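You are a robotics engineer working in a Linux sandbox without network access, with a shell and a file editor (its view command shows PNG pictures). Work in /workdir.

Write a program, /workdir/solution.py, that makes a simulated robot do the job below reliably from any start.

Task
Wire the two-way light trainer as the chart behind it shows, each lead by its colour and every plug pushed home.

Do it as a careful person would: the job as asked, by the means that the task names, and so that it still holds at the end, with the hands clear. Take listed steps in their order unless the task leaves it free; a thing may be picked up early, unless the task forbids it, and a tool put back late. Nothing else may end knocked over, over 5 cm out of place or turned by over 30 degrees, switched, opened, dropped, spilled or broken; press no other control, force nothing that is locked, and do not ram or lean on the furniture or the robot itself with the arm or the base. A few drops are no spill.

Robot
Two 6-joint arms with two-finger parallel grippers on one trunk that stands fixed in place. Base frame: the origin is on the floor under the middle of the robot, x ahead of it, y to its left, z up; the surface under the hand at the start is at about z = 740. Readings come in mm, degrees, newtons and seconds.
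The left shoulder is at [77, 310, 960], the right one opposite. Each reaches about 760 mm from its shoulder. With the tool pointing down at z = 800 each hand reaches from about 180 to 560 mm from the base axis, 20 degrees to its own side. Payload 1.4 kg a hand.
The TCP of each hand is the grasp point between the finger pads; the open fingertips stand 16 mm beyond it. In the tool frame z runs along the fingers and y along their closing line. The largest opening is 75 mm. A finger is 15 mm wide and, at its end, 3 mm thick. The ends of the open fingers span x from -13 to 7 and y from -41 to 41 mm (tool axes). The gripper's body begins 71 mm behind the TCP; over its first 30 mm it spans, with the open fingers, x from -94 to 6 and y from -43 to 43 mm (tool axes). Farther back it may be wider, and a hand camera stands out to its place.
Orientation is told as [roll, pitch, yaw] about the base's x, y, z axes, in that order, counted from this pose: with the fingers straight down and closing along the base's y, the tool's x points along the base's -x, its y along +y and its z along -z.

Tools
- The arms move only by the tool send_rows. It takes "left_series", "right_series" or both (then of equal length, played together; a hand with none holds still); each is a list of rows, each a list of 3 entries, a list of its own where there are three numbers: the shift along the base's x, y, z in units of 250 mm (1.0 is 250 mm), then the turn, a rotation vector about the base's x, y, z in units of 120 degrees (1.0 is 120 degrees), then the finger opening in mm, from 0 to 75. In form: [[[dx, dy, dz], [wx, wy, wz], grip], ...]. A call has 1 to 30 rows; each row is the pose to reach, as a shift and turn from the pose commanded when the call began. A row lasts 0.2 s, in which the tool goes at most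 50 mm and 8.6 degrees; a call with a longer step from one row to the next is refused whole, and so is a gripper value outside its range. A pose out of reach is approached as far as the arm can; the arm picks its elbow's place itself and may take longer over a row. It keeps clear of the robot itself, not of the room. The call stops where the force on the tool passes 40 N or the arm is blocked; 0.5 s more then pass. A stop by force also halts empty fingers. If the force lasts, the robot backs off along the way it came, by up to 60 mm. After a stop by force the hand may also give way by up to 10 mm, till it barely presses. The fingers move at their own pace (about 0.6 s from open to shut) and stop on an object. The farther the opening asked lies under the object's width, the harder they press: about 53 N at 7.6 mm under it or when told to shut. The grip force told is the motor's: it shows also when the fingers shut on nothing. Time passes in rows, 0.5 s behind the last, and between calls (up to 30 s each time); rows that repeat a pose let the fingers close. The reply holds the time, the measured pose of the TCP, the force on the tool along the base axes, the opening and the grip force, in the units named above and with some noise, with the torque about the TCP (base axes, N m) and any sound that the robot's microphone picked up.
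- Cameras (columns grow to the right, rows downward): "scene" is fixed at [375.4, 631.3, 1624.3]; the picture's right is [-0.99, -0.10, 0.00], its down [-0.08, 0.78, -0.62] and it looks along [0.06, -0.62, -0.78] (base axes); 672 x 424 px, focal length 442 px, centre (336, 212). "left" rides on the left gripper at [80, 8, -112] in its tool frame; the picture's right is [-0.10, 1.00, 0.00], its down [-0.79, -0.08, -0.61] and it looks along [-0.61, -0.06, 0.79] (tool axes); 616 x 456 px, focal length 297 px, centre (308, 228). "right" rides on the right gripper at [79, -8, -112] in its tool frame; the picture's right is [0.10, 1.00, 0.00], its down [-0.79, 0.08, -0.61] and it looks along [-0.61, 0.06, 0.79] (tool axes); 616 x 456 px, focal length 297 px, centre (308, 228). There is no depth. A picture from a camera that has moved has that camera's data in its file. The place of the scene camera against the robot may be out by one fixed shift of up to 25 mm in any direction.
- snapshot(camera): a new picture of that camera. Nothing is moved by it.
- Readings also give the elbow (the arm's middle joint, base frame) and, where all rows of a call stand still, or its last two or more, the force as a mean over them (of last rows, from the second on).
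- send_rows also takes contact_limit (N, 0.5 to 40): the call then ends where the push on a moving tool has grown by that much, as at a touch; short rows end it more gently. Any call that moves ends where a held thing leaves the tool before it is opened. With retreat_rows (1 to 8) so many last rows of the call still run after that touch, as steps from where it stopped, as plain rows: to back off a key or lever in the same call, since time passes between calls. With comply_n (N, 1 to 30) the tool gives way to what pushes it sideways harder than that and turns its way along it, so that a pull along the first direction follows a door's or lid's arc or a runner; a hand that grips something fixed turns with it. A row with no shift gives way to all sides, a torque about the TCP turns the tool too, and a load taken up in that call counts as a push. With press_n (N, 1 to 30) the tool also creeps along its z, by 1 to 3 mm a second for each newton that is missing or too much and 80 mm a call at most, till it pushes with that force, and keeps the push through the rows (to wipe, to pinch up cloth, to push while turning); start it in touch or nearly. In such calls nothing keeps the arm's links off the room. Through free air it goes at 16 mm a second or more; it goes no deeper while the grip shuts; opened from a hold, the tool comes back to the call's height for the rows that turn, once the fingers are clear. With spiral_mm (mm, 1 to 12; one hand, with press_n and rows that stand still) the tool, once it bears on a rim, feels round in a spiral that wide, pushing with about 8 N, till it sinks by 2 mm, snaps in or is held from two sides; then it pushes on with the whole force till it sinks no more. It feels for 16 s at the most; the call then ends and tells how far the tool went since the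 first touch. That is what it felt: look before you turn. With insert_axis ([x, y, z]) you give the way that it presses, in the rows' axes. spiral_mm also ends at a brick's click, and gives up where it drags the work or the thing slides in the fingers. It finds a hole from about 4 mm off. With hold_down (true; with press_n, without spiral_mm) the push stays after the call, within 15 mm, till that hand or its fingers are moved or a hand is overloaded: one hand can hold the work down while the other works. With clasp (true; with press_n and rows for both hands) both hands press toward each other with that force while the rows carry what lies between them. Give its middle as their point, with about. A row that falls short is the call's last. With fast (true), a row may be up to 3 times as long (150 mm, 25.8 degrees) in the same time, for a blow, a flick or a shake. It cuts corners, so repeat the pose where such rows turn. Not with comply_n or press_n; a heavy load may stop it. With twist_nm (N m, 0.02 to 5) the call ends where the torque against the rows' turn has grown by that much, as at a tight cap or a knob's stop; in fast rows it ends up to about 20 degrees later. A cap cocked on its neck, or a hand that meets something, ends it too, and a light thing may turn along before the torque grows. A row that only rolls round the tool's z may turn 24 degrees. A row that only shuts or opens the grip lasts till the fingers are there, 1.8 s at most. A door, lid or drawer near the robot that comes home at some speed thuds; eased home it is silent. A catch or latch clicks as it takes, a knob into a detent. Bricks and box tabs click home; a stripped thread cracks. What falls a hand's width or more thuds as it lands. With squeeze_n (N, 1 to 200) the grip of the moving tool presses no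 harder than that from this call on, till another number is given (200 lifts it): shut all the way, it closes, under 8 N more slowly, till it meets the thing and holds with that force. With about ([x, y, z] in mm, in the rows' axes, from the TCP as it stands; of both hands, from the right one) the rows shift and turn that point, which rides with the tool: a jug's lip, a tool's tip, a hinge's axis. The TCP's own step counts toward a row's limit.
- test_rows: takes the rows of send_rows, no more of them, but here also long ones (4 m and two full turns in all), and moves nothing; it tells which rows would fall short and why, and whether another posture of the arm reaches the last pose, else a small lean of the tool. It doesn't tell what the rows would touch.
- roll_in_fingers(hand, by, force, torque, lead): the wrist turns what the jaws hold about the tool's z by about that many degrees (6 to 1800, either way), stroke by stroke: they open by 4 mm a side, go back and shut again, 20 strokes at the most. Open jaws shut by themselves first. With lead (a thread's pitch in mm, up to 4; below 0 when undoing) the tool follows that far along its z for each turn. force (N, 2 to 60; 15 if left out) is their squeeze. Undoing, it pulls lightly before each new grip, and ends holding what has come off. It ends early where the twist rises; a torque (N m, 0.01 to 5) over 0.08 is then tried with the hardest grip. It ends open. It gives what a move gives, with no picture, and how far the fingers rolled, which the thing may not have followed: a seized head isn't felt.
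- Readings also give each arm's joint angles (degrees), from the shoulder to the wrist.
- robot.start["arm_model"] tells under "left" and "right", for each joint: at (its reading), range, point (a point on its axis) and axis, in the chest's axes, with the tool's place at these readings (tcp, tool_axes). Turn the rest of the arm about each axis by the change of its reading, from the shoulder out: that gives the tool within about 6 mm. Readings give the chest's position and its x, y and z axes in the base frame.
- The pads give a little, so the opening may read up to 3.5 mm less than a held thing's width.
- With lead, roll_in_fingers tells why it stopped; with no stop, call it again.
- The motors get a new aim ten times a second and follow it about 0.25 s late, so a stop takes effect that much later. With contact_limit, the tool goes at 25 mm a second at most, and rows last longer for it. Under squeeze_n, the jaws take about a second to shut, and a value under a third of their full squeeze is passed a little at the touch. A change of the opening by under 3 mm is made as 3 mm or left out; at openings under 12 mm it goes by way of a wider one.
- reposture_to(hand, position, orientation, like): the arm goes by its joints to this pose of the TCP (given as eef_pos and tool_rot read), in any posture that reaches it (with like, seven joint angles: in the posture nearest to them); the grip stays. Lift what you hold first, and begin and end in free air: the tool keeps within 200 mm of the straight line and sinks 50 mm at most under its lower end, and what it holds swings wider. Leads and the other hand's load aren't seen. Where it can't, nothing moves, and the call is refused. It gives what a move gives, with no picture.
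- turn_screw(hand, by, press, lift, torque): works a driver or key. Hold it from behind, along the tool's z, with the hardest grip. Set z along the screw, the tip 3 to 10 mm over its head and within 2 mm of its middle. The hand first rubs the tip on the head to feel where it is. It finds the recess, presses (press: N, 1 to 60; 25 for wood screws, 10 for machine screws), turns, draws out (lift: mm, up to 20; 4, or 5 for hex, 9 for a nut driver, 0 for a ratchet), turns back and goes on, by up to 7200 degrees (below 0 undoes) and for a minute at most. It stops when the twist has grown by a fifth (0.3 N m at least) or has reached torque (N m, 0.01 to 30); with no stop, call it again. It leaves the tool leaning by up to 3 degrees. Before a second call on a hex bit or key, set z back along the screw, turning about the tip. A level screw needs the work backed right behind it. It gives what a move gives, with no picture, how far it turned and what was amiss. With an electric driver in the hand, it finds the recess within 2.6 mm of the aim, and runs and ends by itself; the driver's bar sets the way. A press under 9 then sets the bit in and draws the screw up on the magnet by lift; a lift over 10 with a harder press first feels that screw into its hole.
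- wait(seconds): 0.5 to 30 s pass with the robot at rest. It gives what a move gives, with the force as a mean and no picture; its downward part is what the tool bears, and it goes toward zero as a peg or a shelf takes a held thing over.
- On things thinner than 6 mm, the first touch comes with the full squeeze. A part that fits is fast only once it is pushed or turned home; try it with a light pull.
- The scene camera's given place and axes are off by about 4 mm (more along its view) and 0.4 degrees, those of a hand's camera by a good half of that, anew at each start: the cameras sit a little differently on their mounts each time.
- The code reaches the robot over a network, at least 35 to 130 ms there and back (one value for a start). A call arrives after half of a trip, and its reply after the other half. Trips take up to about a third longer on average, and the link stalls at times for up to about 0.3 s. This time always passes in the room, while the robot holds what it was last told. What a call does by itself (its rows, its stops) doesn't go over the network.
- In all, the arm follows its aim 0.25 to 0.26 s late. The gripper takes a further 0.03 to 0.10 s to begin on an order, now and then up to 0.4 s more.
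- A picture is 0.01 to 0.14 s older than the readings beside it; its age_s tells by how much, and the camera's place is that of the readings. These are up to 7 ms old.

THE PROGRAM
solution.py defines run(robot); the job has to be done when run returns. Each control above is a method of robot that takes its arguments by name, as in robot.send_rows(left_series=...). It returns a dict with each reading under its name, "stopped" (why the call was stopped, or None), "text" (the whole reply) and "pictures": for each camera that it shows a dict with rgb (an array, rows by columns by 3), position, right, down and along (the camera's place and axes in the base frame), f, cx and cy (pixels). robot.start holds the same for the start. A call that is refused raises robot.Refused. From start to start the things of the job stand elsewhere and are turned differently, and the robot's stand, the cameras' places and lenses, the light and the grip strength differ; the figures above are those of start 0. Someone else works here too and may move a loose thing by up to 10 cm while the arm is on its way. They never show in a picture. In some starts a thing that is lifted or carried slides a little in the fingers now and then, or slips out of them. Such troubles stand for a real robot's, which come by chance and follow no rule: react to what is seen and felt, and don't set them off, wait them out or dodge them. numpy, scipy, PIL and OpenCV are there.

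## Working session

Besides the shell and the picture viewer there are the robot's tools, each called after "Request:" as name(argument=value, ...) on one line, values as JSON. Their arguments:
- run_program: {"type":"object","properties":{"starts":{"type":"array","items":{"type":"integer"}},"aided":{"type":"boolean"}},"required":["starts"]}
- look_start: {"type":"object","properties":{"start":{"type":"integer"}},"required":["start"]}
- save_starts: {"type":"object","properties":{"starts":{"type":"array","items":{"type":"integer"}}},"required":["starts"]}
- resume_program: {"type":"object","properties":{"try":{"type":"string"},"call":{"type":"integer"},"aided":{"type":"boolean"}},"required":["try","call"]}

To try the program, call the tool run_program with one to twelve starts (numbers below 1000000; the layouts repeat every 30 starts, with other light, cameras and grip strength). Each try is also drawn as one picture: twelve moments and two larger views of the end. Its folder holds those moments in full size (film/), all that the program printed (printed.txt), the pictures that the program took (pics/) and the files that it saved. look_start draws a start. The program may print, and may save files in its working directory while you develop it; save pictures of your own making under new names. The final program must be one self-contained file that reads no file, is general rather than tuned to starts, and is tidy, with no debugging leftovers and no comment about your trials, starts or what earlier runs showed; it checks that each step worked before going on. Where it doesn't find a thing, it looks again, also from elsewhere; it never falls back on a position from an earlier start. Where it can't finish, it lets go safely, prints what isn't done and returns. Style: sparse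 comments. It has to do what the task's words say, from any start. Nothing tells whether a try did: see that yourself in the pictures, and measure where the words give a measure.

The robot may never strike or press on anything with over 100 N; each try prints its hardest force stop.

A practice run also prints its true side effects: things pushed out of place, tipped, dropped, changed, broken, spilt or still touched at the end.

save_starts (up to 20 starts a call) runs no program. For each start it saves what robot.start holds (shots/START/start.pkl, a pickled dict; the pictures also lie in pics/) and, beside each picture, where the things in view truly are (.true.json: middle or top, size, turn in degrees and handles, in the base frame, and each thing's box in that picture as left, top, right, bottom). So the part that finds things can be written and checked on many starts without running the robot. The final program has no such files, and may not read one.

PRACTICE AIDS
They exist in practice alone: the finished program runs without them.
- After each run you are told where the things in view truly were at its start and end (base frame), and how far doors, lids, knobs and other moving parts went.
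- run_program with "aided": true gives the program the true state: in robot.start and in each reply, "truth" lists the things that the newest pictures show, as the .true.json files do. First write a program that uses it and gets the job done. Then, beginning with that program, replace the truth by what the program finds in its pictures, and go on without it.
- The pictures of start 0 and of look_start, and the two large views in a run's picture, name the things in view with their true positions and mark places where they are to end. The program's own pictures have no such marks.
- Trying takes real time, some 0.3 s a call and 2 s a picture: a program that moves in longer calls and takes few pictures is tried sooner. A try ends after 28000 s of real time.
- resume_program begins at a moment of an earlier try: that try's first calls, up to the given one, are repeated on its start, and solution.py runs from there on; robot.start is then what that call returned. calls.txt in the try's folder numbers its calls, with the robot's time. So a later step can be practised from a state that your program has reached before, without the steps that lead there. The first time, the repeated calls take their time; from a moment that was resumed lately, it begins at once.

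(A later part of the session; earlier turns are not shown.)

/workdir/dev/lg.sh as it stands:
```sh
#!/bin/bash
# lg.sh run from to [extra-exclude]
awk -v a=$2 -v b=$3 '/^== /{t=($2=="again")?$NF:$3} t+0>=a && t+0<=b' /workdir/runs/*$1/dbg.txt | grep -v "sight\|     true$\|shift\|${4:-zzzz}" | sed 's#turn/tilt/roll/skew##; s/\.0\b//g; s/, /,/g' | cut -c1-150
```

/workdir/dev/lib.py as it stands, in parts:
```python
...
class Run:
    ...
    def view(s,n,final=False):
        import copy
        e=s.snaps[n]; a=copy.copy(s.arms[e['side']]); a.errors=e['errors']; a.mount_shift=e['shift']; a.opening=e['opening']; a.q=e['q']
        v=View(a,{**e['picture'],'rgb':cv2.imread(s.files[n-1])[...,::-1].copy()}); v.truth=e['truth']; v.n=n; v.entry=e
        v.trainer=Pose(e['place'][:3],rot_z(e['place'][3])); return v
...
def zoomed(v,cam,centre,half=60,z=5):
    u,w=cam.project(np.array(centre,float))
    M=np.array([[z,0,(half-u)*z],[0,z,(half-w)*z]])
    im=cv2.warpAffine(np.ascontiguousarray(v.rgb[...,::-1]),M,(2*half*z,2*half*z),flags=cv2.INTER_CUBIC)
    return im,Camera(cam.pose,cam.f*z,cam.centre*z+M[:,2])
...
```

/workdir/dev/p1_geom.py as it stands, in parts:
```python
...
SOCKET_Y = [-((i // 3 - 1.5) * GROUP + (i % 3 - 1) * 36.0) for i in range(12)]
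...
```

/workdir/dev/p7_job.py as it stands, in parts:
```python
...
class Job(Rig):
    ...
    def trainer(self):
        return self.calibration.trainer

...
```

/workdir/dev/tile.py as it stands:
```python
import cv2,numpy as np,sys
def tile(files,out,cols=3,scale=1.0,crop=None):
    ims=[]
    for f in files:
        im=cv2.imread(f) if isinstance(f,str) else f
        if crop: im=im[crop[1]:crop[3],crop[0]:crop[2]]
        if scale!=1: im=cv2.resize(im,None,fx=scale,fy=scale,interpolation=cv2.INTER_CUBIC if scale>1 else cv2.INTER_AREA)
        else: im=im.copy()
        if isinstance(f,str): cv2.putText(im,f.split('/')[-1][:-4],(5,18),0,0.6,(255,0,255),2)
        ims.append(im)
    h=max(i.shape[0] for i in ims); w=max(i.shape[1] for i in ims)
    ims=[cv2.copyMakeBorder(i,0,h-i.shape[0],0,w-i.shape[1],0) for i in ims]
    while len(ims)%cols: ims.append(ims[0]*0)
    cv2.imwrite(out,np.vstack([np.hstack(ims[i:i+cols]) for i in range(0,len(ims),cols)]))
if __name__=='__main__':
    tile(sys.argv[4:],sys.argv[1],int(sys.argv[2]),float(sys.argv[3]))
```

```bash
cd /workdir/dev && cat p5_move.py p2_arm.py
```

```text
# A dying swing, which lets the joints settle in the middle of their friction.
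DITHER = np.outer((-0.7, 0.6, -0.5, 0.4, -0.3, 0.15, 0.0), STICTION * [1, 1.35, -1, 1, 1, 1])
STRAIN = np.array([2.5, 3.2, 3.2, 5.5, 5.5, 6.0])


def glide(arm, start, goal, step=44.0, straight=True):
    """Tool poses from one joint vector to another, turning as the joints would."""
    a, b, count = arm.fk(start), arm.fk(goal), 1
    while True:
        poses = []
        for s in np.linspace(0, 1, count + 1):
            pose, line = arm.fk(start + (goal - start) * s), a.p + (b.p - a.p) * s
            poses.append(Pose(line if straight else np.r_[pose.p[:2], line[2]], pose.R))
        worst = max(max(norm(u.p - v.p) / step, norm(rotvec(u.R @ v.R.T)) / 7.8) for u, v in zip(poses, poses[1:]))
        if worst <= 1:
            return poses[1:]
        count = max(count + 1, int(count * worst))


def route(arm, goals, **manner):
    return [pose for start, goal in zip(goals, goals[1:]) for pose in glide(arm, start, goal, **manner)]


def evenly(goals):
    """Joint goals along the same way, smoothed so that a dangling plug does not start to swing."""
    way = np.r_[0, np.cumsum(norm(np.diff(goals, axis=0)) + 1e-6)]
    steps = np.linspace(0, way[-1], int(np.clip(way[-1] / 2.5, 8, 25)))
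    path = np.array([np.interp(steps, way, angles) for angles in np.transpose(goals)]).T
    return uniform_filter1d(np.pad(path, ((3, 3), (0, 0)), 'edge'), 6, axis=0, mode='nearest')[1:]


class Rig:
    """Moves the arms and takes pictures."""

    def __init__(self, robot):
        self.robot = robot
        self.arms = [Arm(robot.start, side) for side in SIDES]
        self.snapped = False
        self.reply = robot.start  #DBG

    def play(self, arm, path):
        """Plays a list of tool poses; returns why it stopped, or None."""
        while path:
            turns = [rotvec(pose.R @ arm.aim.R.T) for pose in path[:30]]
            turns = list(itertools.takewhile(lambda turn: norm(turn) < 150, turns))
            rows = [[((pose.p - arm.aim.p) / 250).tolist(), (turn / 120).tolist(), float(arm.grip)]
                    for pose, turn in zip(path, turns)]
            reply = self.robot.send_rows(**{arm.side + '_series': rows})
            self.reply = reply  #DBG
            arm.read(reply)
            self.snapped |= 'snap' in str(reply.get('heard'))
            short = 'out of reach' in reply['text'] and norm(arm.force) < 6
            if 'out of reach' in reply['text']: dbg('  !! short', [l for l in reply['text'].splitlines() if 'out of reach' in l][0][55:160], [f.name for f in traceback.extract_stack()[-5:-1]])  #DBG
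            arm.aim = arm.fk(arm.q) if reply['stopped'] or short else path[len(rows) - 1]
            arm.cmd, path = arm.joints_of(arm.aim, arm.q), path[len(rows):]
            LOG.append(('move', dict(side=arm.side, q=arm.q, cmd=arm.cmd, text=reply['text'] if reply['stopped'] or reply.get('heard') else '', clock=reply['clock'], F=arm.force, opening=arm.opening, n=len(rows), by=[f.name for f in traceback.extract_stack()[-4:-1]])))  #DBG
            if reply['stopped'] or reply.get('heard'): dbg('  !!', reply['clock'], str(reply['stopped'])[:90], reply.get('heard'))  #DBG
            if reply['stopped']:
                return reply['stopped']
            if reply['clock'] > LIMIT: raise TimeoutError  #DBG
        return None

    def drive(self, arm, goals, then=(), **manner):
        """Goes through joint goals, which may lie beyond what the hand touches, and then through offsets."""
        return self.play(arm, route(arm, [arm.cmd, *goals], **manner) + route(arm, [goals[-1], *(goals[-1] + d for d in then)]))

    def held_back(self, arm, force):
        stretch = np.interp(arm.q[2], (30, 70), (1, 0))
        return (norm(arm.force) > force + 3.5 * stretch and (np.abs(arm.cmd - arm.q) > STRAIN * (1 + 1.6 * stretch)).any()
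                or norm(arm.aim.p - arm.fk(arm.q).p) > 32)

    def go(self, arm, goals, **manner):
        """A move that is meant to touch nothing; returns how far the joints then lag."""
        stopped = self.drive(arm, goals, **manner)
        if stopped:
            raise Setback(stopped)
        if np.abs(arm.cmd - arm.q).max() > 3: dbg('  !! lag', arm.cmd - arm.q, 'q', arm.q, 'F', arm.force)  #DBG
        if self.held_back(arm, 6):
            self.drive(arm, [arm.q])
            raise Setback('the hand is held back')
        return arm.cmd - arm.q

    def move(self, arm, *goals, **manner):
        if goals:
            self.go(arm, goals, **manner)
            arm.allow_for_lag()

    def creep(self, arm, near, goal, within):
        """Comes up to near with each joint already turning towards goal; returns their lag, which then stays the same."""
        way, line = np.sign(goal - near), arm.fk(goal).p - arm.fk(near).p
        run, lag = way * np.maximum(0.6 * np.abs(goal - near) + STICTION, 2.8 * STICTION), 0.7 * way * STICTION
        for i in range(4):
            lag = self.go(arm, [near + lag - share * run for share in (1, 1, 0.75, 0.5, 0.25, 0)], step=20)
            off = norm(np.cross(arm.fk(arm.q).p - arm.fk(near).p, line)) / norm(line)
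            if i and off < within + 3 * (i == 3):
                dbg('    crept', i + 1, arm.fk(arm.q).p - arm.fk(near).p)  #DBG
                return lag
        raise Setback('the hand does not come into line')

    def tow(self, arm, *goals):
        """Moves what is held in short stages, and backs off if a lead holds it back."""
        path = route(arm, [arm.cmd, *goals], step=27)
        while path:
            stage = 57 if norm(arm.force) < 4.5 else 30
            back, count = arm.cmd, 1 + sum(norm(pose.p - arm.aim.p) < stage for pose in path[1:5])
            stopped, path = self.play(arm, path[:count]), path[count:]
            self.check_held(arm)
            if stopped or self.held_back(arm, 4) or norm(arm.force) > np.interp(arm.q[2], (30, 70), (13, 9)):
                dbg('  !! caught', arm.cmd - arm.q, 'F', arm.force)  #DBG
                self.drive(arm, [back])
                raise Setback('a lead is caught')

    def holding(self, arm):
        return arm.grip < 2 and arm.opening > arm.load

    def check_held(self, arm):
        if not self.holding(arm):
            raise Setback('the fingers are empty')

    def set_grip(self, arm, opening):
        arm.grip = opening
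        self.play(arm, [arm.aim])

    def look(self, arm):
        reply = self.robot.snapshot(camera=arm.side)
        view = View(arm, reply['pictures'][arm.side])
        view.truth = reply.get('truth')  #DBG
        self.n = getattr(self, 'n', 0) + 1; view.n = self.n  #DBG
        view.entry = dict(n=self.n, side=arm.side, picture={**reply['pictures'][arm.side], 'rgb': None}, truth=view.truth, opening=arm.opening, errors=arm.errors.copy(), shift=arm.mount_shift.copy(), q=view.q, place=self.calibration.place.copy(), seated=dict(self.seated), clock=self.reply['clock'], by=[f.name for f in traceback.extract_stack() if f.name not in ('scan', 'look')][-1])  #DBG
        LOG.append(('snap', view.entry))  #DBG
        return view
FINGER = np.array([[8, 0, 16], [8, 3, 16], [-4, 0, 16], [-4, 3, 16], [8, 7, -8], [-20, 0, -8],
                   [-20, 7, -8], [8, 27, -52], [8, 26, -66], [8, 0, -66], [-52, 0, -52],
                   [-52, 27, -52], [-94, 27, -66], [-94, 0, -66]], float)
FINGER_APEX = np.array([8.5, 1.2, 12.5])
JOINTS = [0, 1, 3, 4, 5, 6]
STICTION = np.array([0.45, 0.9, 0.9, 0.65, 0.55, 0.55])
STIFFNESS = np.array([80.0, 80.0, 80.0, 12.0, 11.0, 11.0])
# The corner of the robot's stand, with room for the hand's camera.
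STAND = np.array([192.0, 446.0, 872.0])
DETOURS = corners((0, 12, -12, 30, -30, 60, -60, 90, -90), (0, -12, -25, 10),
                  (0, 10, -10, 22, -22, 40, -40, 65, -65, 100, -100, 150, -150, -220))


def fingertips(opening):
    return corners((8, -4), (-opening / 2 - 3, opening / 2 + 3), (16,))


def gripper_solids(opening):
    solids = [part * [1, s, 1] + [0, s * opening / 2, 0]
              for s in (1, -1) for part in (FINGER[:7], FINGER[4:])]
    return solids + [corners((8, -94), (-46, 46), (-64, -100))]


class Setback(Exception):
    """A step did not work and has to be begun again."""


class Lost(Setback):
    """A thing was not found."""


class Arm:
    """Kinematics of one arm, with the errors between its readings and its true pose."""

    def __init__(self, start, side):
        model, chest = start['arm_model'][side], np.array(start['chest position'], float)
        self.side, self.sign = side, 1 if side == 'left' else -1
        self.q0 = np.array(model['at'], float)[JOINTS]
        # The elbow is kept bent and the wrist off the trunk.
        low, high = np.array(model['range'], float)[JOINTS].T
        self.low = np.maximum(low + 2, [-110, -25, 24, -90, 30, -180])
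        self.high = np.minimum(high - 2, [110, 110, 160, 90, 150, 180])
        self.points = np.array(model['point'], float)[JOINTS] + chest
        axes = np.array(model['axis'], float)[JOINTS]
        self.axes = axes / np.linalg.norm(axes, axis=1)[:, None]
        self.tool0 = Pose(np.array(model['tcp']) + chest, rot(rotvec(np.array(model['tool_axes']).T)))
        self.base = self.points[0]
        self.measure_links()
        self.q = self.q0.copy()
        self.read(start)
        self.cmd, self.aim = self.q.copy(), self.fk(self.q)
        self.grip, self.load = 75.0, 0.0
        self.lens = stated_camera(start['pictures'][side])
        self.stated_mount = self.fk(self.q).inv() @ self.lens.pose
        self.mount_shift = np.zeros(3)
        # Six joint offsets, sag of shoulder and elbow with reach, turn of the camera on its mount.
        self.errors = np.zeros(11)

    def measure_links(self):
        tool, _, points = self.chain(np.array([0.0, 0, 90, 90, 90, 0]))
        wrist = np.r_[points[5, :2], points[4, 2]]
        self.wrist, self.drop = tool.inv()(wrist), points[3, 2] - wrist[2]
        self.shoulder = (points[1] - self.base)[[2, 0]]
        self.links = np.diff(points[1:4, [2, 0]], axis=0)

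    def read(self, reply):
        roll, pitch, yaw = reply[self.side + '_tool_rot']
        R = rot_z(yaw) @ about(1, pitch) @ about(0, roll) @ DOWN
        self.q = self.joints_of(Pose(reply[self.side + '_eef_pos'], R),
                                np.array(reply[self.side + '_joint angles'], float)[JOINTS])
        self.opening = reply[self.side + '_opening']
        self.force = np.array(reply[self.side + '_ft_force'], float)

    def allow_for_lag(self):
        """What the joints lag by, beyond their friction, is added to all further commands."""
        self.cmd = self.q + np.clip(self.cmd - self.q, -1.5 * STICTION, 1.5 * STICTION)
        self.aim = self.fk(self.cmd)

    def joints_of(self, pose, near):
        q = self.ik(pose, near)
        return near if q is None else q

    def chain(self, q):
        R, t, axes, points = np.eye(3), np.zeros(3), [], []
        for axis, point, angle in zip(self.axes, self.points, q - self.q0):
            axes.append(R @ axis)
            points.append(R @ point + t)
            R = R @ rot(axis * angle)
            t = points[-1] - R @ point
        return Pose(t, R) @ self.tool0, np.array(axes), np.array(points)

    def fk(self, q):
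        return self.chain(q)[0]

    def ik(self, pose, q):
        q = np.array(q, float)
        for _ in range(25):
            tool, axes, points = self.chain(q)
            J = np.vstack([np.radians(np.cross(axes, tool.p - points)).T, axes.T])
            error = np.r_[pose.p - tool.p, rotvec(pose.R @ tool.R.T)]
            if np.abs(error).max() < 0.005:
                return q
            step = np.linalg.solve(J.T @ J + 1e-4 * np.eye(6), J.T @ error)
            q += step * min(1.0, 25.0 / np.abs(step).max())
        return None

    def joint_error(self, q, errors=None):
        e = self.errors if errors is None else errors
        return e[:6] + np.array([0, e[6], e[7], 0, 0, 0]) * (q[..., 1:2] - 30.0) / 30.0

    def tool(self, q=None, errors=None):
        q = self.q if q is None else q
        return self.fk(q + self.joint_error(q, errors))

    def mount(self, errors=None):
        e = self.errors if errors is None else errors
        # Turned about the fingertips, whose place in the picture is known.
        turn, pivot = rot(e[8:]), FINGER_APEX * [1, 0, 1]
        return Pose(pivot - turn @ pivot, turn) @ self.stated_mount.moved(self.mount_shift)

    def posture(self, pose):
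        """Joint readings, in closed form, that put the true tool at each pose."""
        wrist = pose.p + pose.R @ self.wrist - self.base
        azimuth = heading(wrist)
        M = rot_z(-azimuth) @ pose.R @ DOWN
        pitch = np.arctan2(M[..., 0, 2], M[..., 2, 2])
        span = np.stack([wrist[..., 2] + self.drop * np.cos(pitch),
                         norm(wrist[..., :2]) + self.drop * np.sin(pitch)], -1) - self.shoulder
        (a, b), (upper, fore) = norm(self.links), heading(self.links)
        bend = np.arccos(np.clip((norm(span) ** 2 - a * a - b * b) / (2 * a * b), -1, 1))
        q1 = heading(span) - np.degrees(np.arctan2(b * np.sin(bend), a + b * np.cos(bend))) - upper
        q2 = 90 + np.degrees(bend) - (fore - upper)
        q = np.stack([-self.sign * azimuth, q1, q2, 180 + np.degrees(pitch) - q1 - q2,
                      90 - self.sign * np.degrees(np.arcsin(np.clip(M[..., 1, 2], -1, 1))),
                      self.sign * np.degrees(np.arctan2(M[..., 1, 0], M[..., 1, 1]))], -1)
        return q - self.joint_error(q)

    def leeway(self, pose, reserve=0.0):
        """Degrees left to the nearest joint limit, less a reserve, or half the mm left to the robot's own body."""
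        q, points = self.posture(pose), pose([self.stated_mount.p, (0, 34, -40), (0, -34, -40)])
        stand = (np.abs(points) - STAND).max(-1).min(-1)
        shoulder = norm((points[..., 0, :] - self.base)[..., :2]) - 105
        return np.minimum(np.minimum(q - self.low, self.high - q).min(-1) - reserve, np.minimum(stand, shoulder) / 2)

    def solve(self, pose):
        q = self.posture(pose)
        if (q < self.low - [1, 1, 10, 1, 1, 1]).any() or (q > self.high + 1).any():
            raise Setback('a pose is out of reach')
        q = self.joints_of(pose, q + self.joint_error(q))
        return q - self.joint_error(q)

    def near(self, p, yaw, tilt=25.0, roll=0.0):
        """Joints for the reachable pose that is most like the one given."""
        turn, lean, pull = DETOURS.T
        outward = rot_z(heading(p - self.base))[:, 0]
        poses = Pose(p + pull[:, None] * outward, hand_rotation(yaw + turn, tilt + lean, roll))
        cost = np.abs(DETOURS) @ [0.7, 1, 1] + 100 * np.maximum(0, 3 - self.leeway(poses))
        return np.clip(self.posture(poses[cost.argmin()]), self.low, self.high)

    def over(self, tool, height):
        return self.near(np.r_[tool.p[:2], height], *hand_angles(tool.R))

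    def give(self, q, force, point, torque=np.zeros(3)):
        """How far the soft joints must be aimed beyond q to exert a force at a point of the tool."""
        tool, axes, points = self.chain(q + self.joint_error(q))
        return np.degrees((axes * (np.cross(tool(point) - points, force) / 1000 + torque)).sum(1) / STIFFNESS)


class View:
    """One picture of a hand camera."""

    def __init__(self, arm, picture):
        self.arm, self.rgb, self.opening = arm, np.asarray(picture['rgb']), arm.opening
        self.q = arm.joints_of(stated_camera(picture).pose @ arm.stated_mount.inv(), arm.q)
        self.in_hand = arm.lens.at(arm.mount())
        self.free = 1 - self.in_hand.silhouette(gripper_solids(self.opening), self.rgb.shape, 4)
        self.measured = None

    @property
    def camera(self):
        return self.arm.lens.at(self.measured or self.arm.tool(self.q) @ self.arm.mount())


def fingertip_shift(arm, views):
    """How far the camera sits from its stated place, by the tips of the open fingers."""
    bright = np.max([v.rgb.max(-1) for v in views], 0).astype(np.float32)
    tips = np.array([FINGER_APEX * [1, s, 1] + [0, s * views[0].opening / 2, 0] for s in (-1, 1)])
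    found = []
    for u, v in arm.lens.at(arm.stated_mount).project(tips):
        patch = cv2.resize(cv2.getRectSubPix(bright, (41, 51), (u, v + 5)), None, fx=4, fy=4,
                           interpolation=cv2.INTER_CUBIC)
        dark = patch < (np.percentile(patch, 4) + np.percentile(patch[:120], 60)) / 2
        _, labels, stats, _ = cv2.connectedComponentsWithStats(dark.astype(np.uint8))
        rows, cols = np.nonzero(labels == 1 + stats[1:, 4].argmax())
        band = cols[(rows > rows.min() + 8) & (rows < rows.min() + 24)]
        if not 3 < len(band) / 60 < 11:
            return None
        found.append([u - 20.4 + band.mean() / 4, v - 20.4 + rows.min() / 4])
    fit = least_squares(lambda d: (arm.lens.at(arm.stated_mount.moved(d)).project(tips) - found).ravel(),
                        np.zeros(3))
    return fit.x if np.abs(fit.fun).max() < 1.0 and norm(fit.x) < 12 else None
```

```bash
cd /workdir/dev && cat p6_plan.py p4b_hand.py
```

```text
OPEN, SHUT, PINCH = 26.0, 11.2, 18.0
STANDOFF = 14.0
FLEX = 0.4
RELAY = 25.0
LANE = -115.0
# A short lead hangs this far below the hand that holds one of its plugs.
HANG = 368.0
ALOFT = TABLE + HANG + 70
CAMERA_SOLID = corners((60, 100), (-30, 30), (-92, -135))
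MOTOR_SOLID = corners((5, -90), (-55, 55), (-100, -200))
# Room that is better left alone: the chart behind the trainer and the bench to its sides.
SOFT_SOLIDS = [corners((200, 450), (-330, 330), (-40, 300)), corners((-190, 450), (540, 900), (-40, 30)),
               corners((-190, 450), (-900, -560), (-40, 30))]

Plan = collections.namedtuple('Plan', 'cost risk arm target tool turn tilt roll skew direct', defaults=[None] * 8)
Tug = collections.namedtuple('Tug', 'cost arm target tool skew goal spot roll', defaults=[None] * 6 + [0])


def hand_points(opening):
    return np.unique([a + (b - a) * s for solid in gripper_solids(opening) + [CAMERA_SOLID, MOTOR_SOLID]
                      for a, b in itertools.combinations(solid, 2) if norm(a - b) > 10
                      for s in (0, 0.25, 0.5, 0.75, 1)], axis=0)


def clearance(tools, points, solids):
    points = tools(points).astype(np.float32)
    low, high, least = points.min(1), points.max(1), np.full(len(points), 99.0)
    for solid in solids:
        a, b = np.float32(solid.min(0)), np.float32(solid.max(0))
        close = ((low < b + 15) & (high > a - 15)).all(1)
        gap = np.maximum(a - points[close], points[close] - b)
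        least[close] = np.minimum(least[close], (norm(np.maximum(gap, 0)) + np.minimum(gap.max(-1), 0)).min(-1))
    return least


def grasp_poses(turn, tilt, roll, along, opening):
    """Tool poses in the frame of a lying plug, with the fingertips on the table."""
    R = hand_rotation(0, tilt, roll)
    z = -HALF - (R @ fingertips(opening).T)[..., 2, :].min(-1)
    hand = Pose(np.stack([-(R @ [2, 0, 16])[..., 0], -z * R[..., 2, 1] / R[..., 1, 1], z], -1), R)
    return Pose(np.multiply.outer(along, [1, 0, 0]), rot_z(turn)) @ hand


def at_socket(socket, depth, R=np.eye(3), offset=(0, 0)):
    """A plug's pose in the trainer frame, with the tip of its pin at that depth."""
    return Pose([depth, SOCKET_Y[socket] + offset[0], offset[1]], R) @ Pose([-PIN, 0, 0])


def cord_root(socket):
    return np.array([-50.0, SOCKET_Y[socket], 0])


def spots_at(points, yaw):
    """Poses of lying plugs in the trainer frame."""
    return lying(points[..., 0], points[..., 1], yaw, -SOCKET_HEIGHT)


def backwards(hold):
    return abs(hand_angles(hold.R)[0]) > 90


def aloft(arm, hold, points, height=ALOFT):
    """Tool poses, high up, from which a held lead hangs over these points."""
    way = (points - arm.base) * [1, 1, 0]
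    yaw = heading(way)
    return Pose(points * [1, 1, 0] + (-70 if backwards(hold) else 22) * direction(yaw) + [0, 0, height],
                hand_rotation(yaw, np.interp(norm(way), (280, 600), (47, 77))))


class Planner:
    """Chooses arms, grasps and places to lay a plug down. Costs are on one scale; 30 is a doubtful step."""

    def __init__(self, calibration, seated):
        self.calibration, self.seated = calibration, seated
        self.arms, self.table, self.failures = calibration.arms, TableMap(), []
        self.turn, self.skew, self.roll, self.tilt, self.along = np.array(list(itertools.product(
            (0, 180), (0, 10, -10, 20, -20, 30, -30), (0, 8, -8, 16, -16), (25, 16, 34, 6, 42), (-3, -7))), float).T
        self.grasps = grasp_poses(self.turn + self.skew, self.tilt, self.roll, self.along * (1 - np.abs(self.skew) / 30), OPEN)
        self.holds = grasp_poses(0, self.tilt[:10], 0, self.along[:10], SHUT)
        self.style = (0.2 * np.abs(self.tilt - 32) + 0.2 * np.abs(self.roll) + self.roll ** 2 / 50 + self.turn / 40
                      + 2 * np.maximum(0, self.tilt + np.abs(self.roll) / 2 - 41)
                      + 0.1 * np.abs(self.skew) + self.skew ** 2 / 100 - 0.3 * (self.along + 3))
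        self.open_hand, self.shut_hand = hand_points(OPEN), hand_points(SHUT)

    @property
    def trainer(self):
        return self.calibration.trainer

    def solids(self):
        return TRAINER_SOLIDS + [corners((-44, 0), SOCKET_Y[s] + np.array([-7, 7]), (-7, 7)) for s in self.seated]

    def table_cost(self, arm, tools):
        """The cost of putting the open hand at each of these poses; infinite where it cannot go."""
        leeway = np.minimum(arm.leeway(tools), arm.leeway(tools.moved([0, 0, 25])))
        cost, reached = np.full(len(leeway), np.inf), leeway > 1
        if reached.any():
            local = self.trainer.inv() @ tools[reached]
            cords = [corners((-80, -44), SOCKET_Y[s] + np.array([-15, 15]), (-30, 4)) for s in self.seated]
            hard = clearance(local, self.open_hand, self.solids())
            soft = clearance(local, self.open_hand, SOFT_SOLIDS + cords)
            cost[reached] = np.where(hard < 3, np.inf, 5 * ramp(leeway[reached], 10, 0) + 12 * ramp(hard, 14, 3)
                                     + 15 * ramp(soft, 5, -30))
        return cost

    def socket_cost(self, arm, holds, socket, start=-STANDOFF - 6, margin=0):
        """For each way of holding a plug, the cost of pushing it home and the best roll about its pin."""
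        rolls, costs = np.array([0, 12, -12, 24, -24]), []
        for roll in rolls:
            home, before = [at_socket(socket, depth, about(0, roll)) @ holds for depth in (HOME, start)]
            leeway = np.minimum(arm.leeway(self.trainer @ home, 10), arm.leeway(self.trainer @ before, 3))
            room = clearance(home, self.shut_hand, TRAINER_SOLIDS)
            costs.append(np.where((leeway < margin) | (room < margin / 2), np.inf, 10 * np.maximum(0, -leeway)
                                  + abs(roll) / 6 + roll ** 2 / 144 + 8 * ramp(leeway, 15, 0) + 10 * ramp(room, 4, 0)))
        return np.min(costs, 0), rolls[np.argmin(costs, 0)]

    def past_failures(self, point, skew=0, roll=0):
        return sum(8 + 12 * ramp(np.abs(skew - failed.skew) + np.abs(roll - failed.roll), 25, 0)
                   for failed in self.failures if norm(failed.target.p - point) < 15)

    def pick(self, plug, socket):
        """The best way to pick a plug up: straight for its socket, or else to lay it down better."""
        tools, best = plug @ self.grasps, Plan(np.inf, np.inf)
        style = self.style + self.past_failures(plug.p, self.skew, self.roll)
        for arm in self.arms:
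            onward = np.minimum(np.resize(self.socket_cost(arm, self.holds, socket)[0], len(style)) + self.turn, RELAY)
            cost = style + onward + 1e4 * (arm.leeway(tools) < 1)
            for batch in np.array_split(np.argsort(cost), 20):
                if cost[batch[0]] > min(best.cost, 1e3):
                    break
                total = cost[batch] + self.table_cost(arm, tools[batch])
                if total.min() < best.cost:
                    i = batch[total.argmin()]
                    best = Plan(total.min(), total.min() - onward[i], arm, plug, tools[i], self.turn[i], self.tilt[i],
                                self.roll[i], self.skew[i], onward[i] < RELAY)
        return best

    def clutter(self, spots, colour, doubt):
        footprint = spots(corners(np.linspace(-20 - doubt, 26 + doubt, 18), np.linspace(-18 - doubt, 18 + doubt, 16), (0,)))
        return 1 - np.minimum(self.table.at('wood', footprint) + self.table.at(colour, footprint), 1).mean(1)

    def best_spots(self, spots, cost, colour, socket, doubt=0.0):
        """Which of these places suit a plug that is to be taken on to a socket; returns them with their costs."""
        cost, tools = cost + 80 * self.clutter(spots, colour, doubt), self.trainer @ spots @ self.grasps[0]
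        takers = [(arm, min(self.socket_cost(arm, self.holds[:1], socket)[0][0], RELAY)) for arm in self.arms]
        best = np.argsort(cost + np.min([extra + 45 * (arm.leeway(tools) < 1) for arm, extra in takers], 0))[:200]
        return best, cost[best] + np.min([extra + np.minimum(self.table_cost(arm, tools[best]), 45)
                                          for arm, extra in takers], 0)

    def resting_place(self, arm, hold, colour, socket, anchor, nearby):
        """Where to lay a held plug so that some arm can take it from there to its socket."""
        grid = corners(np.arange(-140, -50, 12), np.arange(-378, 379, 18), np.arange(-120, 121, 20))
        spots = spots_at(grid, grid[:, 2])
        cord, tools = spots([[-55, 0, 0]])[:, 0], self.trainer @ spots @ hold
        cost = (0.02 * np.abs(grid[:, 2]) + 0.01 * np.abs(grid[:, 1] - SOCKET_Y[socket]) + 10 * ramp(cord[:, 0], -165, -200)
                + 1e3 * (arm.leeway(tools) < 1))
        if anchor is not None:
            cost += np.maximum(0, norm(cord - cord_root(anchor)) + 130 - CORD_LENGTH[colour]) / 2
        if nearby:
            cost += 0.15 * np.abs(norm((tools.p - arm.tool().p)[:, :2]) - 45)
        best, cost = self.best_spots(spots, cost, colour, socket)
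        cost += self.table_cost(arm, tools[best])
        if cost.min() > 500:
            raise Setback('there is no place to lay the plug down')
        dbg('  rest', cost.min(), grid[best[cost.argmin()]])  #DBG
        return self.trainer @ spots[best[cost.argmin()]]

    def landing(self, arm, hold, colour, y, socket):
        """Where to let the dangling twin down while the held plug is brought to y: the cost, the aim and where it ends."""
        grid = corners(np.arange(-130, -53, 8), np.r_[-230:-89:10, 90:231:10], (0,))
        spots = spots_at(grid + [0, y, 0], heading(grid - [LANE, 0, 0]))
        # It hangs back towards the robot, and is dragged along where the cord runs out.
        drag = np.outer(np.clip(grid[:, 1], -140, 140) - grid[:, 1], [0, 0.6, 0])
        rests = spots.moved(drag + [-20, 0, 0])
        cost = (20 * (grid[:, 1] * (SOCKET_Y[socket] - y) < 0) + 0.03 * (230 - np.abs(grid[:, 1]))
                + 10 * ramp(grid[:, 0], -105, -135) + 40 * self.clutter(rests.moved(drag), colour, 8)
                + 1e3 * (arm.leeway(aloft(arm, hold, (self.trainer @ spots @ Pose([PIN, 0, 0])).p)) < 2))
        best, cost = self.best_spots(rests, cost, colour, socket, 10)
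        i = best[cost.argmin()]
        return cost.min(), self.trainer @ spots[i], self.trainer @ rests[i]

    def traces(self, colour, anchor, plug):
        """Guesses at a free plug's cord: points from the plug's end on, the length of cord up to each, and a cost."""
        if plug is not None:
            path = self.table.trace(colour, plug([-TAIL, 0, 0]), plug.yaw + 180, 270)
            yield path, 5.0 * np.arange(len(path)), 0
        if anchor is not None:
            path = self.table.trace(colour, cord_root(anchor), 180, CORD_LENGTH[colour])
            yield path[::-1], CORD_LENGTH[colour] - 10 - 5.0 * np.arange(len(path))[::-1], 0
        for lump in self.table.lumps(colour)[:4]:
            if plug is None or norm(lump - plug.p) > 25:
                path = self.table.trace(colour, lump, np.arange(0, 360, 20), 200)
                yield path, 5.0 * np.arange(len(path)) - TAIL, 25

    def pinches(self, colour, anchor, path, lengths, doubt):
        """The clearest points of a traced cord, each with the best way to pinch it."""
        cords, lengths = spots_at(path[2:-2], heading(path[:-4] - path[4:]))[::3], lengths[2:-2:3]
        core, flanks = [cords(corners(np.arange(-12, 13, 2), ys, (0,))) for ys in ((0,), (-13, -10, -7, 7, 10, 13))]
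        raised = (anchor is not None) & (CORD_LENGTH[colour] - lengths < 105)
        costs = (30 * (1 - self.table.at(colour, core).mean(1)) + 90 * (1 - self.table.at('wood', flanks).mean(1))
                 + lengths / 20 + 1e3 * (raised | (lengths < 20)) + [self.past_failures(p) for p in self.trainer(cords.p)])
        turn, skew, tilt = corners((0, 180), (0, 22, -22, 44, -44, 58, -58), (8, 20, 32, 42)).T
        grasps = grasp_poses(turn + skew, tilt, 0, 0 * turn, PINCH)
        for i in np.argsort(costs)[:12]:
            tools = self.trainer @ cords[i] @ grasps
            for arm in self.arms:
                cost = costs[i] + self.table_cost(arm, tools) + skew ** 2 / 100 + tilt / 10
                if cost.min() < 100:
                    best = cost.argmin()
                    yield Tug(cost[best] + doubt, arm, self.trainer @ cords[i], tools[best], skew[best]), lengths[i]

    def drag(self, pinch, length, end, colour, socket, anchor):
        """Adds to a pinch the goal that leaves the trailing plug, now at end, in the best place."""
        start = self.trainer.inv()(pinch.target.p)
        turn, far, _ = corners(np.arange(0, 360, 12), np.arange(30, 331, 20), (0,)).T
        shifts = far[:, None] * direction(turn)
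        goals = start + shifts
        pull = (goals - end) * [1, 1, 0]
        moved = norm(pull) - length - TAIL
        line = end + np.linspace(0.1, 1, 16)[:, None, None] * pull
        barred = (((line[..., 0] > -4) & (line[..., 0] < 106) & (np.abs(line[..., 1]) < 275)).any(0) | (moved < 35)
                  | (goals[:, 0] < TABLE_EDGE + 30) | (goals[:, 0] > 160) | (np.abs(goals[:, 1]) > 490))
        if anchor is not None:
            barred |= norm(goals - cord_root(anchor)) > CORD_LENGTH[colour] - length - 30
        tools = Pose(pinch.tool.p + shifts @ self.trainer.R.T + [0, 0, 10], np.tile(pinch.tool.R, (len(far), 1, 1)))
        cost = (0.12 * np.abs(wrap(heading(pull) - heading(start - end))) + far / 50
                + 1e3 * (barred | (pinch.arm.leeway(tools) < 1)))
        spots = spots_at(end + moved[:, None] * direction(heading(pull)), heading(-pull))
        best, cost = self.best_spots(spots, cost, colour, socket, 6)
        halfway = tools[best].moved((pinch.tool.p - tools[best].p) / 2 + [0, 0, 20])
        cost += (self.table_cost(pinch.arm, tools[best]) + self.table_cost(pinch.arm, halfway)) / 3
        i = best[cost.argmin()]
        return pinch._replace(cost=pinch.cost + cost.min(), goal=tools[i], spot=self.trainer @ spots[i])

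    def tug(self, colour, socket, anchor, plug):
        """The best way to draw a plug into the open by its cord."""
        best, plug = Tug(500), plug and self.trainer.inv() @ plug
        for path, lengths, doubt in self.traces(colour, anchor, plug):
            if len(path) > 6:
                end = np.r_[path[0], 0] + (lengths[0] + TAIL) * direction(heading(path[0] - path[4]))
                end = plug.p if plug and not doubt else end
                for pinch, length in sorted(self.pinches(colour, anchor, path, lengths, doubt), key=lambda p: p[0].cost):
                    if pinch.cost < best.cost:
                        best = min(best, self.drag(pinch, length, end, colour, socket, anchor), key=lambda t: t.cost)
        return best


class Approach:
    """A held plug in front of its socket."""

    def __init__(self, arm, frame, hold, socket, roll):
        self.arm, self.frame, self.hold, self.socket, self.roll = arm, frame, hold, socket, roll

    @property
    def pin(self):
        return self.hold.inv()([PIN, 0, 0])

    def tool(self, depth, offset=(0, 0)):
        return self.frame @ at_socket(self.socket, depth, about(0, self.roll), offset) @ self.hold

    def aim(self, depth, force=0.0, offset=(0, 0), torque=(0, 0)):
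        """Joint goal that pushes with a force; it bears down a little, as the tip rises under load."""
        q = self.arm.solve(self.tool(depth, offset))
        return q + self.arm.give(q, self.frame.R @ [force, 0, -0.15 * force], self.pin, self.frame.R @ [0, *torque])

    def push(self, force, torque=(0, 0)):
        return self.aim(HOME + FLEX * force, force, torque=torque)

    def tip(self):
        return (self.frame.inv() @ self.arm.tool())(self.pin) - [0, SOCKET_Y[self.socket], 0]

    def most_force(self):
        """The hardest push that the wrist bears in this posture."""
        return min(30, 26 / np.abs(self.aim(HOME, 1) - self.aim(HOME)).max())


def plug_edges():
    """Pairs of points just inside and just outside the edges that show in the fingers, with weights."""
    edges = [((14.4, y, 5.4), (0.5, 0, 0.87), 1.0) for y in (-4, -3.3, -2.6, 2.6, 3.3, 4)]
    edges += [((-14.2, y, 5.6), (0.5, 0, 0.87), 0.3) for y in (-3, -1, 1, 3)]
    for s in (1, -1):
        edges += [((-14.4, 4.2 * s, -5.3), (-0.5, 0.2 * s, -0.85), 0.7), ((-14.5, 5.2 * s, -4.8), (-0.35, 0.7 * s, -0.6), 0.7),
                  ((-14.3, 5.9 * s, -3), (0, s, 0), 0.4), ((-23.5, 2.5 * s, 0), (0, s, 0), 0.3)]
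    points, normals, weights = map(np.array, zip(*edges))
    return points, normals, weights


def fit_hold(view, colour, hold, spread):
    """Corrects the pose of the plug in the fingers by its edges in the picture."""
    features = colour_features(view.rgb, view.free)
    image = np.log(blur(view.rgb.astype(np.float32), 0.5) + 12)
    wood, own = colour_map(features, 'wood'), colour_map(features, colour)
    points, normals, weights = plug_edges()
    changes = corners(np.arange(-10, 10.1, 1), np.arange(-5, 5.1, 1 / 3), np.arange(-14, 14.1, 2))
    plugs = hold.inv() @ Pose(np.insert(changes[:, :2], 1, 0, 1), about(1, changes[:, 2]))
    inner, outer = [view.in_hand.sample([image, wood, own], plugs(points + d * normals)) for d in (-0.6, 0.6)]
    contrast = norm(inner[0] - outer[0])
    score = contrast / (contrast + 0.2)
    rim = weights != 0.3
    deep, far = [view.in_hand.sample([wood, own], plugs(points + d * normals)) for d in (-1.5, 1.5)]
    score += rim * (-0.6 * deep[0] + (0.4 * (deep[1] - far[1]) if colour in ('green', 'blue', 'orange') else 0))
    total = score @ weights - 1.2 * np.log1p(((changes / spread) ** 2).sum(1) / 2)
    best = total.argmax()
    near = np.exp(4 * (total - total[best])) * (np.abs(changes - changes[best]) <= (4, 2, 4)).all(1)
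    change = near @ changes / near.sum()
    return (hold.inv() @ Pose([change[0], 0, change[1]], about(1, change[2]))).inv(), change, score[best] @ weights / weights.sum()


def cover(view, colour, hold):
    """The share of the held plug's top that shows a colour."""
    image = colour_map(colour_features(view.rgb, view.free), colour)
    return view.in_hand.sample([image], hold.inv()(PLUG_TOP)[None])[0].mean()


def plug_gap(view, trainer, home, colour):
    """How far a plug stands out from its place in a socket; one that does not show counts as far out."""
    camera = view.camera.seen_from(trainer)
    if camera.sample([colour_map(colour_features(view.rgb, view.free), colour)], home(PLUG_TOP)[None])[0].mean() < 0.65:
        return 4.0
    image = np.log(blur(view.rgb.astype(np.float32), 0.5) + 12)
    points, normals, weights = plug_edges()
    points = points + np.outer(np.where(weights == 0.3, 0.5, 2.0), [1, 0, 0])
    gaps = np.arange(-0.6, 8, 0.1)
    inner, outer = [camera.sample([image], home.moved(np.outer(gaps, [-1, 0, 0]))(points + d * normals))[0] for d in (-0.6, 0.6)]
    contrast = norm(inner - outer)
    return gaps[(contrast / (contrast + 0.3))[:, normals[:, 0] != 0].sum(1).argmax()]
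```

```bash
cd /workdir/dev && ./lg.sh 029_start23 130 215 "scan\|sight" | cut -c1-200; echo ......; ./lg.sh 029_start23 990 1240 "scan\|sight" | cut -c1-200 | head -120
```

```text
== green 137.1 [0]
 plan green 11 right 4.2 4.2 0 [-129.4,99.6] -62  0 25 0 10 True
    crept 2 [-0.7,-0.7,-1]
  touch [-1,0,-0.1] gap -0.2 F [-0.3,-0.5,4.2]
  grip 11.2
  lifted 25 11.2 stray [0,0]
   hold [1,-0.7,1.8] 85
   hold [0.8,-0.3,-0] 91
  seen [-14.5,1.4,-0.3] []
    crept 2 [0.3,-0.5,-0.1]
   met (0,0) [6,0.1,-1.9] F [-4.3,0.3,-1]
   tried [8.7,0.2,-1.1] F [-11.6,1.2,0.3]
    crept 2 [0.5,-0.2,-0.8]
   met (0,0) [1.1,-0.3,-4.6] F [-4.6,0.3,-0.2]
   tried [3.7,0.3,-3.8] F [-9.5,0.7,-2.1]
    crept 2 [0.8,-0.8,-0.4]
   met (0,-2.5) [1.4,-0.1,-6.7] F [-4.7,0.8,0.6]
   tried [3.7,0.6,-5.7] F [-8.6,0.1,-1.3]
    crept 2 [-1.9,0.5,0.4]
   met (0,2.5) [6.8,1.7,-0.4] F [-5.3,1.6,2.6]
   tried [17.7,2.6,0.4] F [-9.4,1.3,-0.8]
  !! 203.3 None snap
   push 17 [19.9,3.3,0.7] F [-18.1,1,0] 0.3 True
   push 23.8 [21.8,3.5,1.4] F [-24.6,1.7,3] 0.4 True
   eased [15,2,-0.2] F [-1.3,0.9,2.7]
== blue 213.2 [0,11]
 plan blue 1 right 3.8 3.7 0 [-67,-241] 72.6  0 34 0 0 True
    crept 2 [0.8,-0.3,0.7]
  touch [0.2,-0.2,-2.4] gap -2.5 F [-1.1,-1.3,6.3]
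  grip 11
  lifted 32 11 stray [0,0]
   hold [1.8,0.2,-0.3] 98
   hold [0.4,-0,-0.7] 88
  seen [-18.3,-0.3,1.1] [([-42.1,-18.6,-0],-3,90)]
    crept 4 [-0.3,-1.4,-1.3]
   met (0,0) [9.1,2.5,-0.5] F [-1.5,0.8,-0.3]
   tried [18.6,3.3,-0.9] F [-11,0.5,0.4]
   push 17 [19.2,3.7,-0.3] F [-19.2,0.3,2.1] 0.3 False
   push 22 [20.1,4.4,0.8] F [-21.6,-0.7,1.8] 0.5 False
  !! 265.7 None snap
   push 27 [23.7,4.2,1.9] F [-22.9,6.1,1.6] 0.5 True
   push 29 [23.3,4.1,1.5] F [-25.6,2.6,4.4] 0.4 True
   eased [18,4.2,-1.1] F [1.6,1.4,-1]
......
== again 2 left -46 13.4 30 1003.3
    crept 2 [-1.1,0.5,-1.1]
   push 17 [19.3,4.9,2.3] F [-17.5,2.6,2.9] 0.3 False
   push 22 [20.7,6.3,2.8] F [-22.8,3.7,4.9] 0.5 False
   push 27 [21.7,7.3,3.5] F [-27.5,3.5,5] 0.5 False
   eased [13.9,-1.4,0.5] F [2.1,-1.2,-0.4]
== again 8 right -46 12.9 30 1033.2
    crept 2 [-0.2,-1.1,0.4]
  !! 1050.4 None snap
   push 17 [16.8,2.3,0.5] F [-17.4,-0.6,4.4] 0.3 True
   push 24 [19.3,2.6,0.9] F [-25.4,3,5.7] 0.4 True
   eased [14.5,1.3,-0.5] F [0.4,0.3,0.7]
== again 11 right -44.7 12.7 30 1059.9
    crept 2 [-0.3,-0.4,0.5]
   push 17 [18.2,3.9,-0.3] F [-18.5,1,6.6] 0.3 False
   push 22 [19.4,3.4,0.1] F [-25.9,2.5,7.2] 0.5 False
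   push 27 [20.8,2.8,0.4] F [-31.6,2.3,10.7] 0.5 False
   eased [12.9,1.7,-2] F [4.5,-1.2,-5.5]
  gap 0 -0
  gap 1 0.2
  gap 2 0.3
  gap 3 -0
  gap 4 -0
  gap 5 -0
  gap 8 -0.1
  gap 6 -0.1
  gap 7 0.1
  gap 9 -0.2
  gap 10 -0
  gap 11 1.6
== again 11 right -44.7 12.7 30 1103
    crept 2 [0.1,-0.3,-1.1]
   push 17 [16.9,3,0.5] F [-23.4,2.3,9.9] 0.3 False
   push 22 [18.4,2.7,0.7] F [-28.3,1.9,11.8] 0.5 False
   push 27 [19.2,3.6,1.3] F [-33.2,2.5,12.4] 0.5 False
   eased [11.2,1.5,-1.2] F [4.7,-0.2,-4.2]
  gap 0 0.2
  gap 1 0.2
  gap 2 0.5
  gap 3 0.1
  gap 4 -0
  gap 5 -0.2
  gap 8 -0.1
  gap 6 0.1
  gap 7 0.2
  gap 9 -0.2
  gap 10 0.1
  gap 11 1.5
== again 11 right -44.7 12.8 30 1146.8
    crept 2 [0.6,-0.2,1.5]
   push 17 [17.2,3.9,-0.2] F [-20.8,2.2,6.7] 0.3 False
   push 22 [18.3,3.1,0.4] F [-25,1.5,7.6] 0.5 False
   push 27 [19.6,3.5,0.9] F [-30.6,2.1,9.4] 0.5 False
   eased [11.6,1.9,-1.8] F [4.5,0.3,0.1]
  gap 0 -0
  gap 1 0.2
  gap 2 0.4
  gap 3 -0
  gap 4 -0
  gap 5 -0.2
  gap 8 -0
  gap 6 -0
  gap 7 0.1
  gap 9 -0.1
  gap 10 -0
  gap 11 1.7
== again 11 right -44.6 12.6 30 1190.5
    crept 2 [-0.3,0.2,-0.2]
   push 17 [19.5,2.8,1] F [-19.7,1.1,6.3] 0.3 False
   push 22 [20.6,3.1,1.7] F [-24.7,2.5,7.1] 0.5 False
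   push 27 [21.9,2.7,1.5] F [-30.8,2.3,8.6] 0.5 False
   eased [14.7,1.9,-0.6] F [6.3,-0.4,-5.5]
  gap 0 0.2
  gap 1 0.2
  gap 2 0.3
  gap 3 -0
  gap 4 -0
  gap 5 -0.1
  gap 8 -0.1
  gap 6 -0
  gap 7 0.2
  gap 9 -0
  gap 10 0.1
  gap 11 1
END 1237.8 [11] MB 172 cpu 45
```

```bash
cd /workdir/dev && cat t_seat.py; python3 t_seat.py 029 2>&1 | head -60; ls /workdir /workdir/tries 2>/dev/null | head -40
```

```text
from lib import *
for d in sorted(glob.glob('/workdir/runs/%s*'%sys.argv[1])):
    if not os.path.isdir(d) or 'start17' in d: continue
    r=Run(d.split('/')[-1]); hist=collections.defaultdict(list)
    for n,e in r.snaps.items():
        T=Pose(e['place'][:3],rot_z(e['place'][3]))
        for s,col in e['seated'].items():
            ts=[t for t in e['truth'] or [] if t['name']==col+' plug' and abs(T.inv()(np.array(t['centre'],float))[1]-SOCKET_Y[s])<25 and 776<t['centre'][2]<784 and t['centre'][0]>450]
            if ts and e['by']!='press_again':
                x=int(ts[0]['centre'][0])%50
                if not hist[s] or hist[s][-1][0]!=x: hist[s].append((x,round(e['clock'])))
    print(d[-8:],'; '.join(f'{s}:'+'>'.join(f'{x}'+(f'@{t}' if i else '') for i,(x,t) in enumerate(h)) for s,h in sorted(hist.items())))
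_start16 0:13; 1:13; 2:13; 3:13; 4:13; 5:13; 6:13; 7:12; 8:13; 9:13; 10:13; 11:13
_start18 0:13; 1:13; 2:13; 3:13; 4:13; 5:13; 6:13; 7:13; 8:13; 9:13; 10:13
_start19 0:13; 1:13; 2:13; 3:13; 4:12; 5:13; 6:13; 7:13; 8:13; 9:13; 10:13
_start20 0:13; 1:13; 2:13; 3:13; 4:13; 5:13; 6:13; 7:13; 8:13; 9:13; 10:13; 11:13
_start21 0:13; 1:13; 2:13; 3:13; 4:13; 5:12>13@1155; 6:13; 7:13; 8:13; 9:13; 10:13; 11:13
_start22 1:13; 2:13; 3:13; 4:12>13@1300; 5:13; 6:13; 7:13; 8:13; 9:13; 10:13
_start23 0:13; 1:13; 2:12>13@1092; 3:13; 4:13; 5:13; 6:13; 7:13; 8:11>13@1092; 9:13; 10:13; 11:11
_start24 0:13; 1:13; 2:13; 3:13; 4:13; 5:13; 6:13; 7:13; 8:13; 9:13; 10:13; 11:13
_start25 0:13; 1:13; 2:13; 3:13; 4:13; 5:13; 6:13; 7:12; 8:13; 9:13; 10:12>13@1327; 11:13
_start26 
_start28 0:13; 1:11>13@1339; 2:13; 3:13; 4:13; 5:13; 6:13; 7:13; 8:13; 9:13; 10:13; 11:13
/workdir:
__pycache__
dev
pics
runs
shots
solution.py
start0
```

```bash
cd /workdir/dev && cat lib.py | head -80; python3 -c "
from lib import *
r=Run('029_start23')
for n,e in r.snaps.items():
    if e['clock']>170 and e['clock']<215 or e['clock']>985: print(n,e['by'],e['side'],round(e['clock']))
"
```

```text
import json,sys,os,glob
PARTS=[p for p in sorted(os.listdir('/workdir/dev')) if p[0]=='p' and p[1].isdigit() and p.endswith('.py')]
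for _p in PARTS: exec(compile(open('/workdir/dev/'+_p).read(),'/workdir/dev/'+_p,'exec'))
np.set_printoptions(precision=1,suppress=True,linewidth=170)
def dbg(*a): pass
class Run:
    def __init__(s,name):
        s.dir=glob.glob(f'/workdir/runs/*{name}')[-1]
        s.log,s.start=pickle.load(open(s.dir+'/log.pkl','rb'))
        s.snaps={e['n']:e for t,e in s.log if t=='snap'}
        s.files=sorted((f for f in glob.glob(s.dir+'/pics/*.png') if not f.split('/')[-1].startswith('000') and 'scene' not in f),key=lambda f:int(f.split('/')[-1].split('_')[0]))
        s.arms={x:Arm(s.start,x) for x in SIDES}
    def view(s,n,final=False):
        import copy
        e=s.snaps[n]; a=copy.copy(s.arms[e['side']]); a.errors=e['errors']; a.mount_shift=e['shift']; a.opening=e['opening']; a.q=e['q']
        v=View(a,{**e['picture'],'rgb':cv2.imread(s.files[n-1])[...,::-1].copy()}); v.truth=e['truth']; v.n=n; v.entry=e
        v.trainer=Pose(e['place'][:3],rot_z(e['place'][3])); return v
    def sheet(s,ns,cols=3,scale=0.8,out='/workdir/dev/t.png'):
        ims=[]
        for n in ns:
            im=cv2.imread(s.files[n-1])[::-1,::-1].copy(); cv2.putText(im,str(n),(5,22),0,0.8,(255,0,255),2); ims.append(im)
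        tile(ims,out,cols,scale)
def zoomed(v,cam,centre,half=60,z=5):
    u,w=cam.project(np.array(centre,float))
    M=np.array([[z,0,(half-u)*z],[0,z,(half-w)*z]])
    im=cv2.warpAffine(np.ascontiguousarray(v.rgb[...,::-1]),M,(2*half*z,2*half*z),flags=cv2.INTER_CUBIC)
    return im,Camera(cam.pose,cam.f*z,cam.centre*z+M[:,2])
def outline(im,cam,solids,pose,col):
    for s in solids: cv2.polylines(im,[cv2.convexHull((cam.project(pose(s))*16).astype(np.int32))],True,col,1,cv2.LINE_AA,4)
from tile import tile
27 peck right 172
28 peck right 181
29 peck right 191
92 review left 992
93 review left 994
94 review right 1002
95 review right 1003
96 press_again left 1010
97 press_again left 1016
98 press_again right 1040
99 press_again right 1046
100 press_again right 1062
101 press_again right 1068
102 review left 1092
103 review left 1094
104 review right 1101
105 review right 1103
106 press_again right 1105
107 press_again right 1112
108 review left 1135
109 review left 1137
110 review right 1144
111 review right 1147
112 press_again right 1150
113 press_again right 1156
114 review left 1179
115 review left 1181
116 review right 1189
117 review right 1190
118 press_again right 1193
119 press_again right 1200
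120 review left 1223
121 review left 1225
122 review right 1232
123 review right 1235
```

```bash
cd /workdir/dev && python3 -c "
from lib import *
r=Run('029_start23')
ims=[]
for n in (26,29,95,101,105,123):
    v=r.view(n); cam=v.camera
    im,c=zoomed(v,cam,v.trainer([-12,SOCKET_Y[11],0]),50,5)
    im=im[::-1,::-1].copy(); cv2.putText(im,str(n),(5,22),0,0.8,(255,0,255),2); ims.append(im)
    print(n,[(t['name'],t['centre'],t['yaw'],t['tilt']) for t in v.truth if 'green' in t['name']])
tile(ims,'t.png',3,1.0)
"
```

```text
Traceback (most recent call last):
  File "<string>", line 9, in <module>
    print(n,[(t['name'],t['centre'],t['yaw'],t['tilt']) for t in v.truth if 'green' in t['name']])
                                    ~^^^^^^^
KeyError: 'yaw'
```

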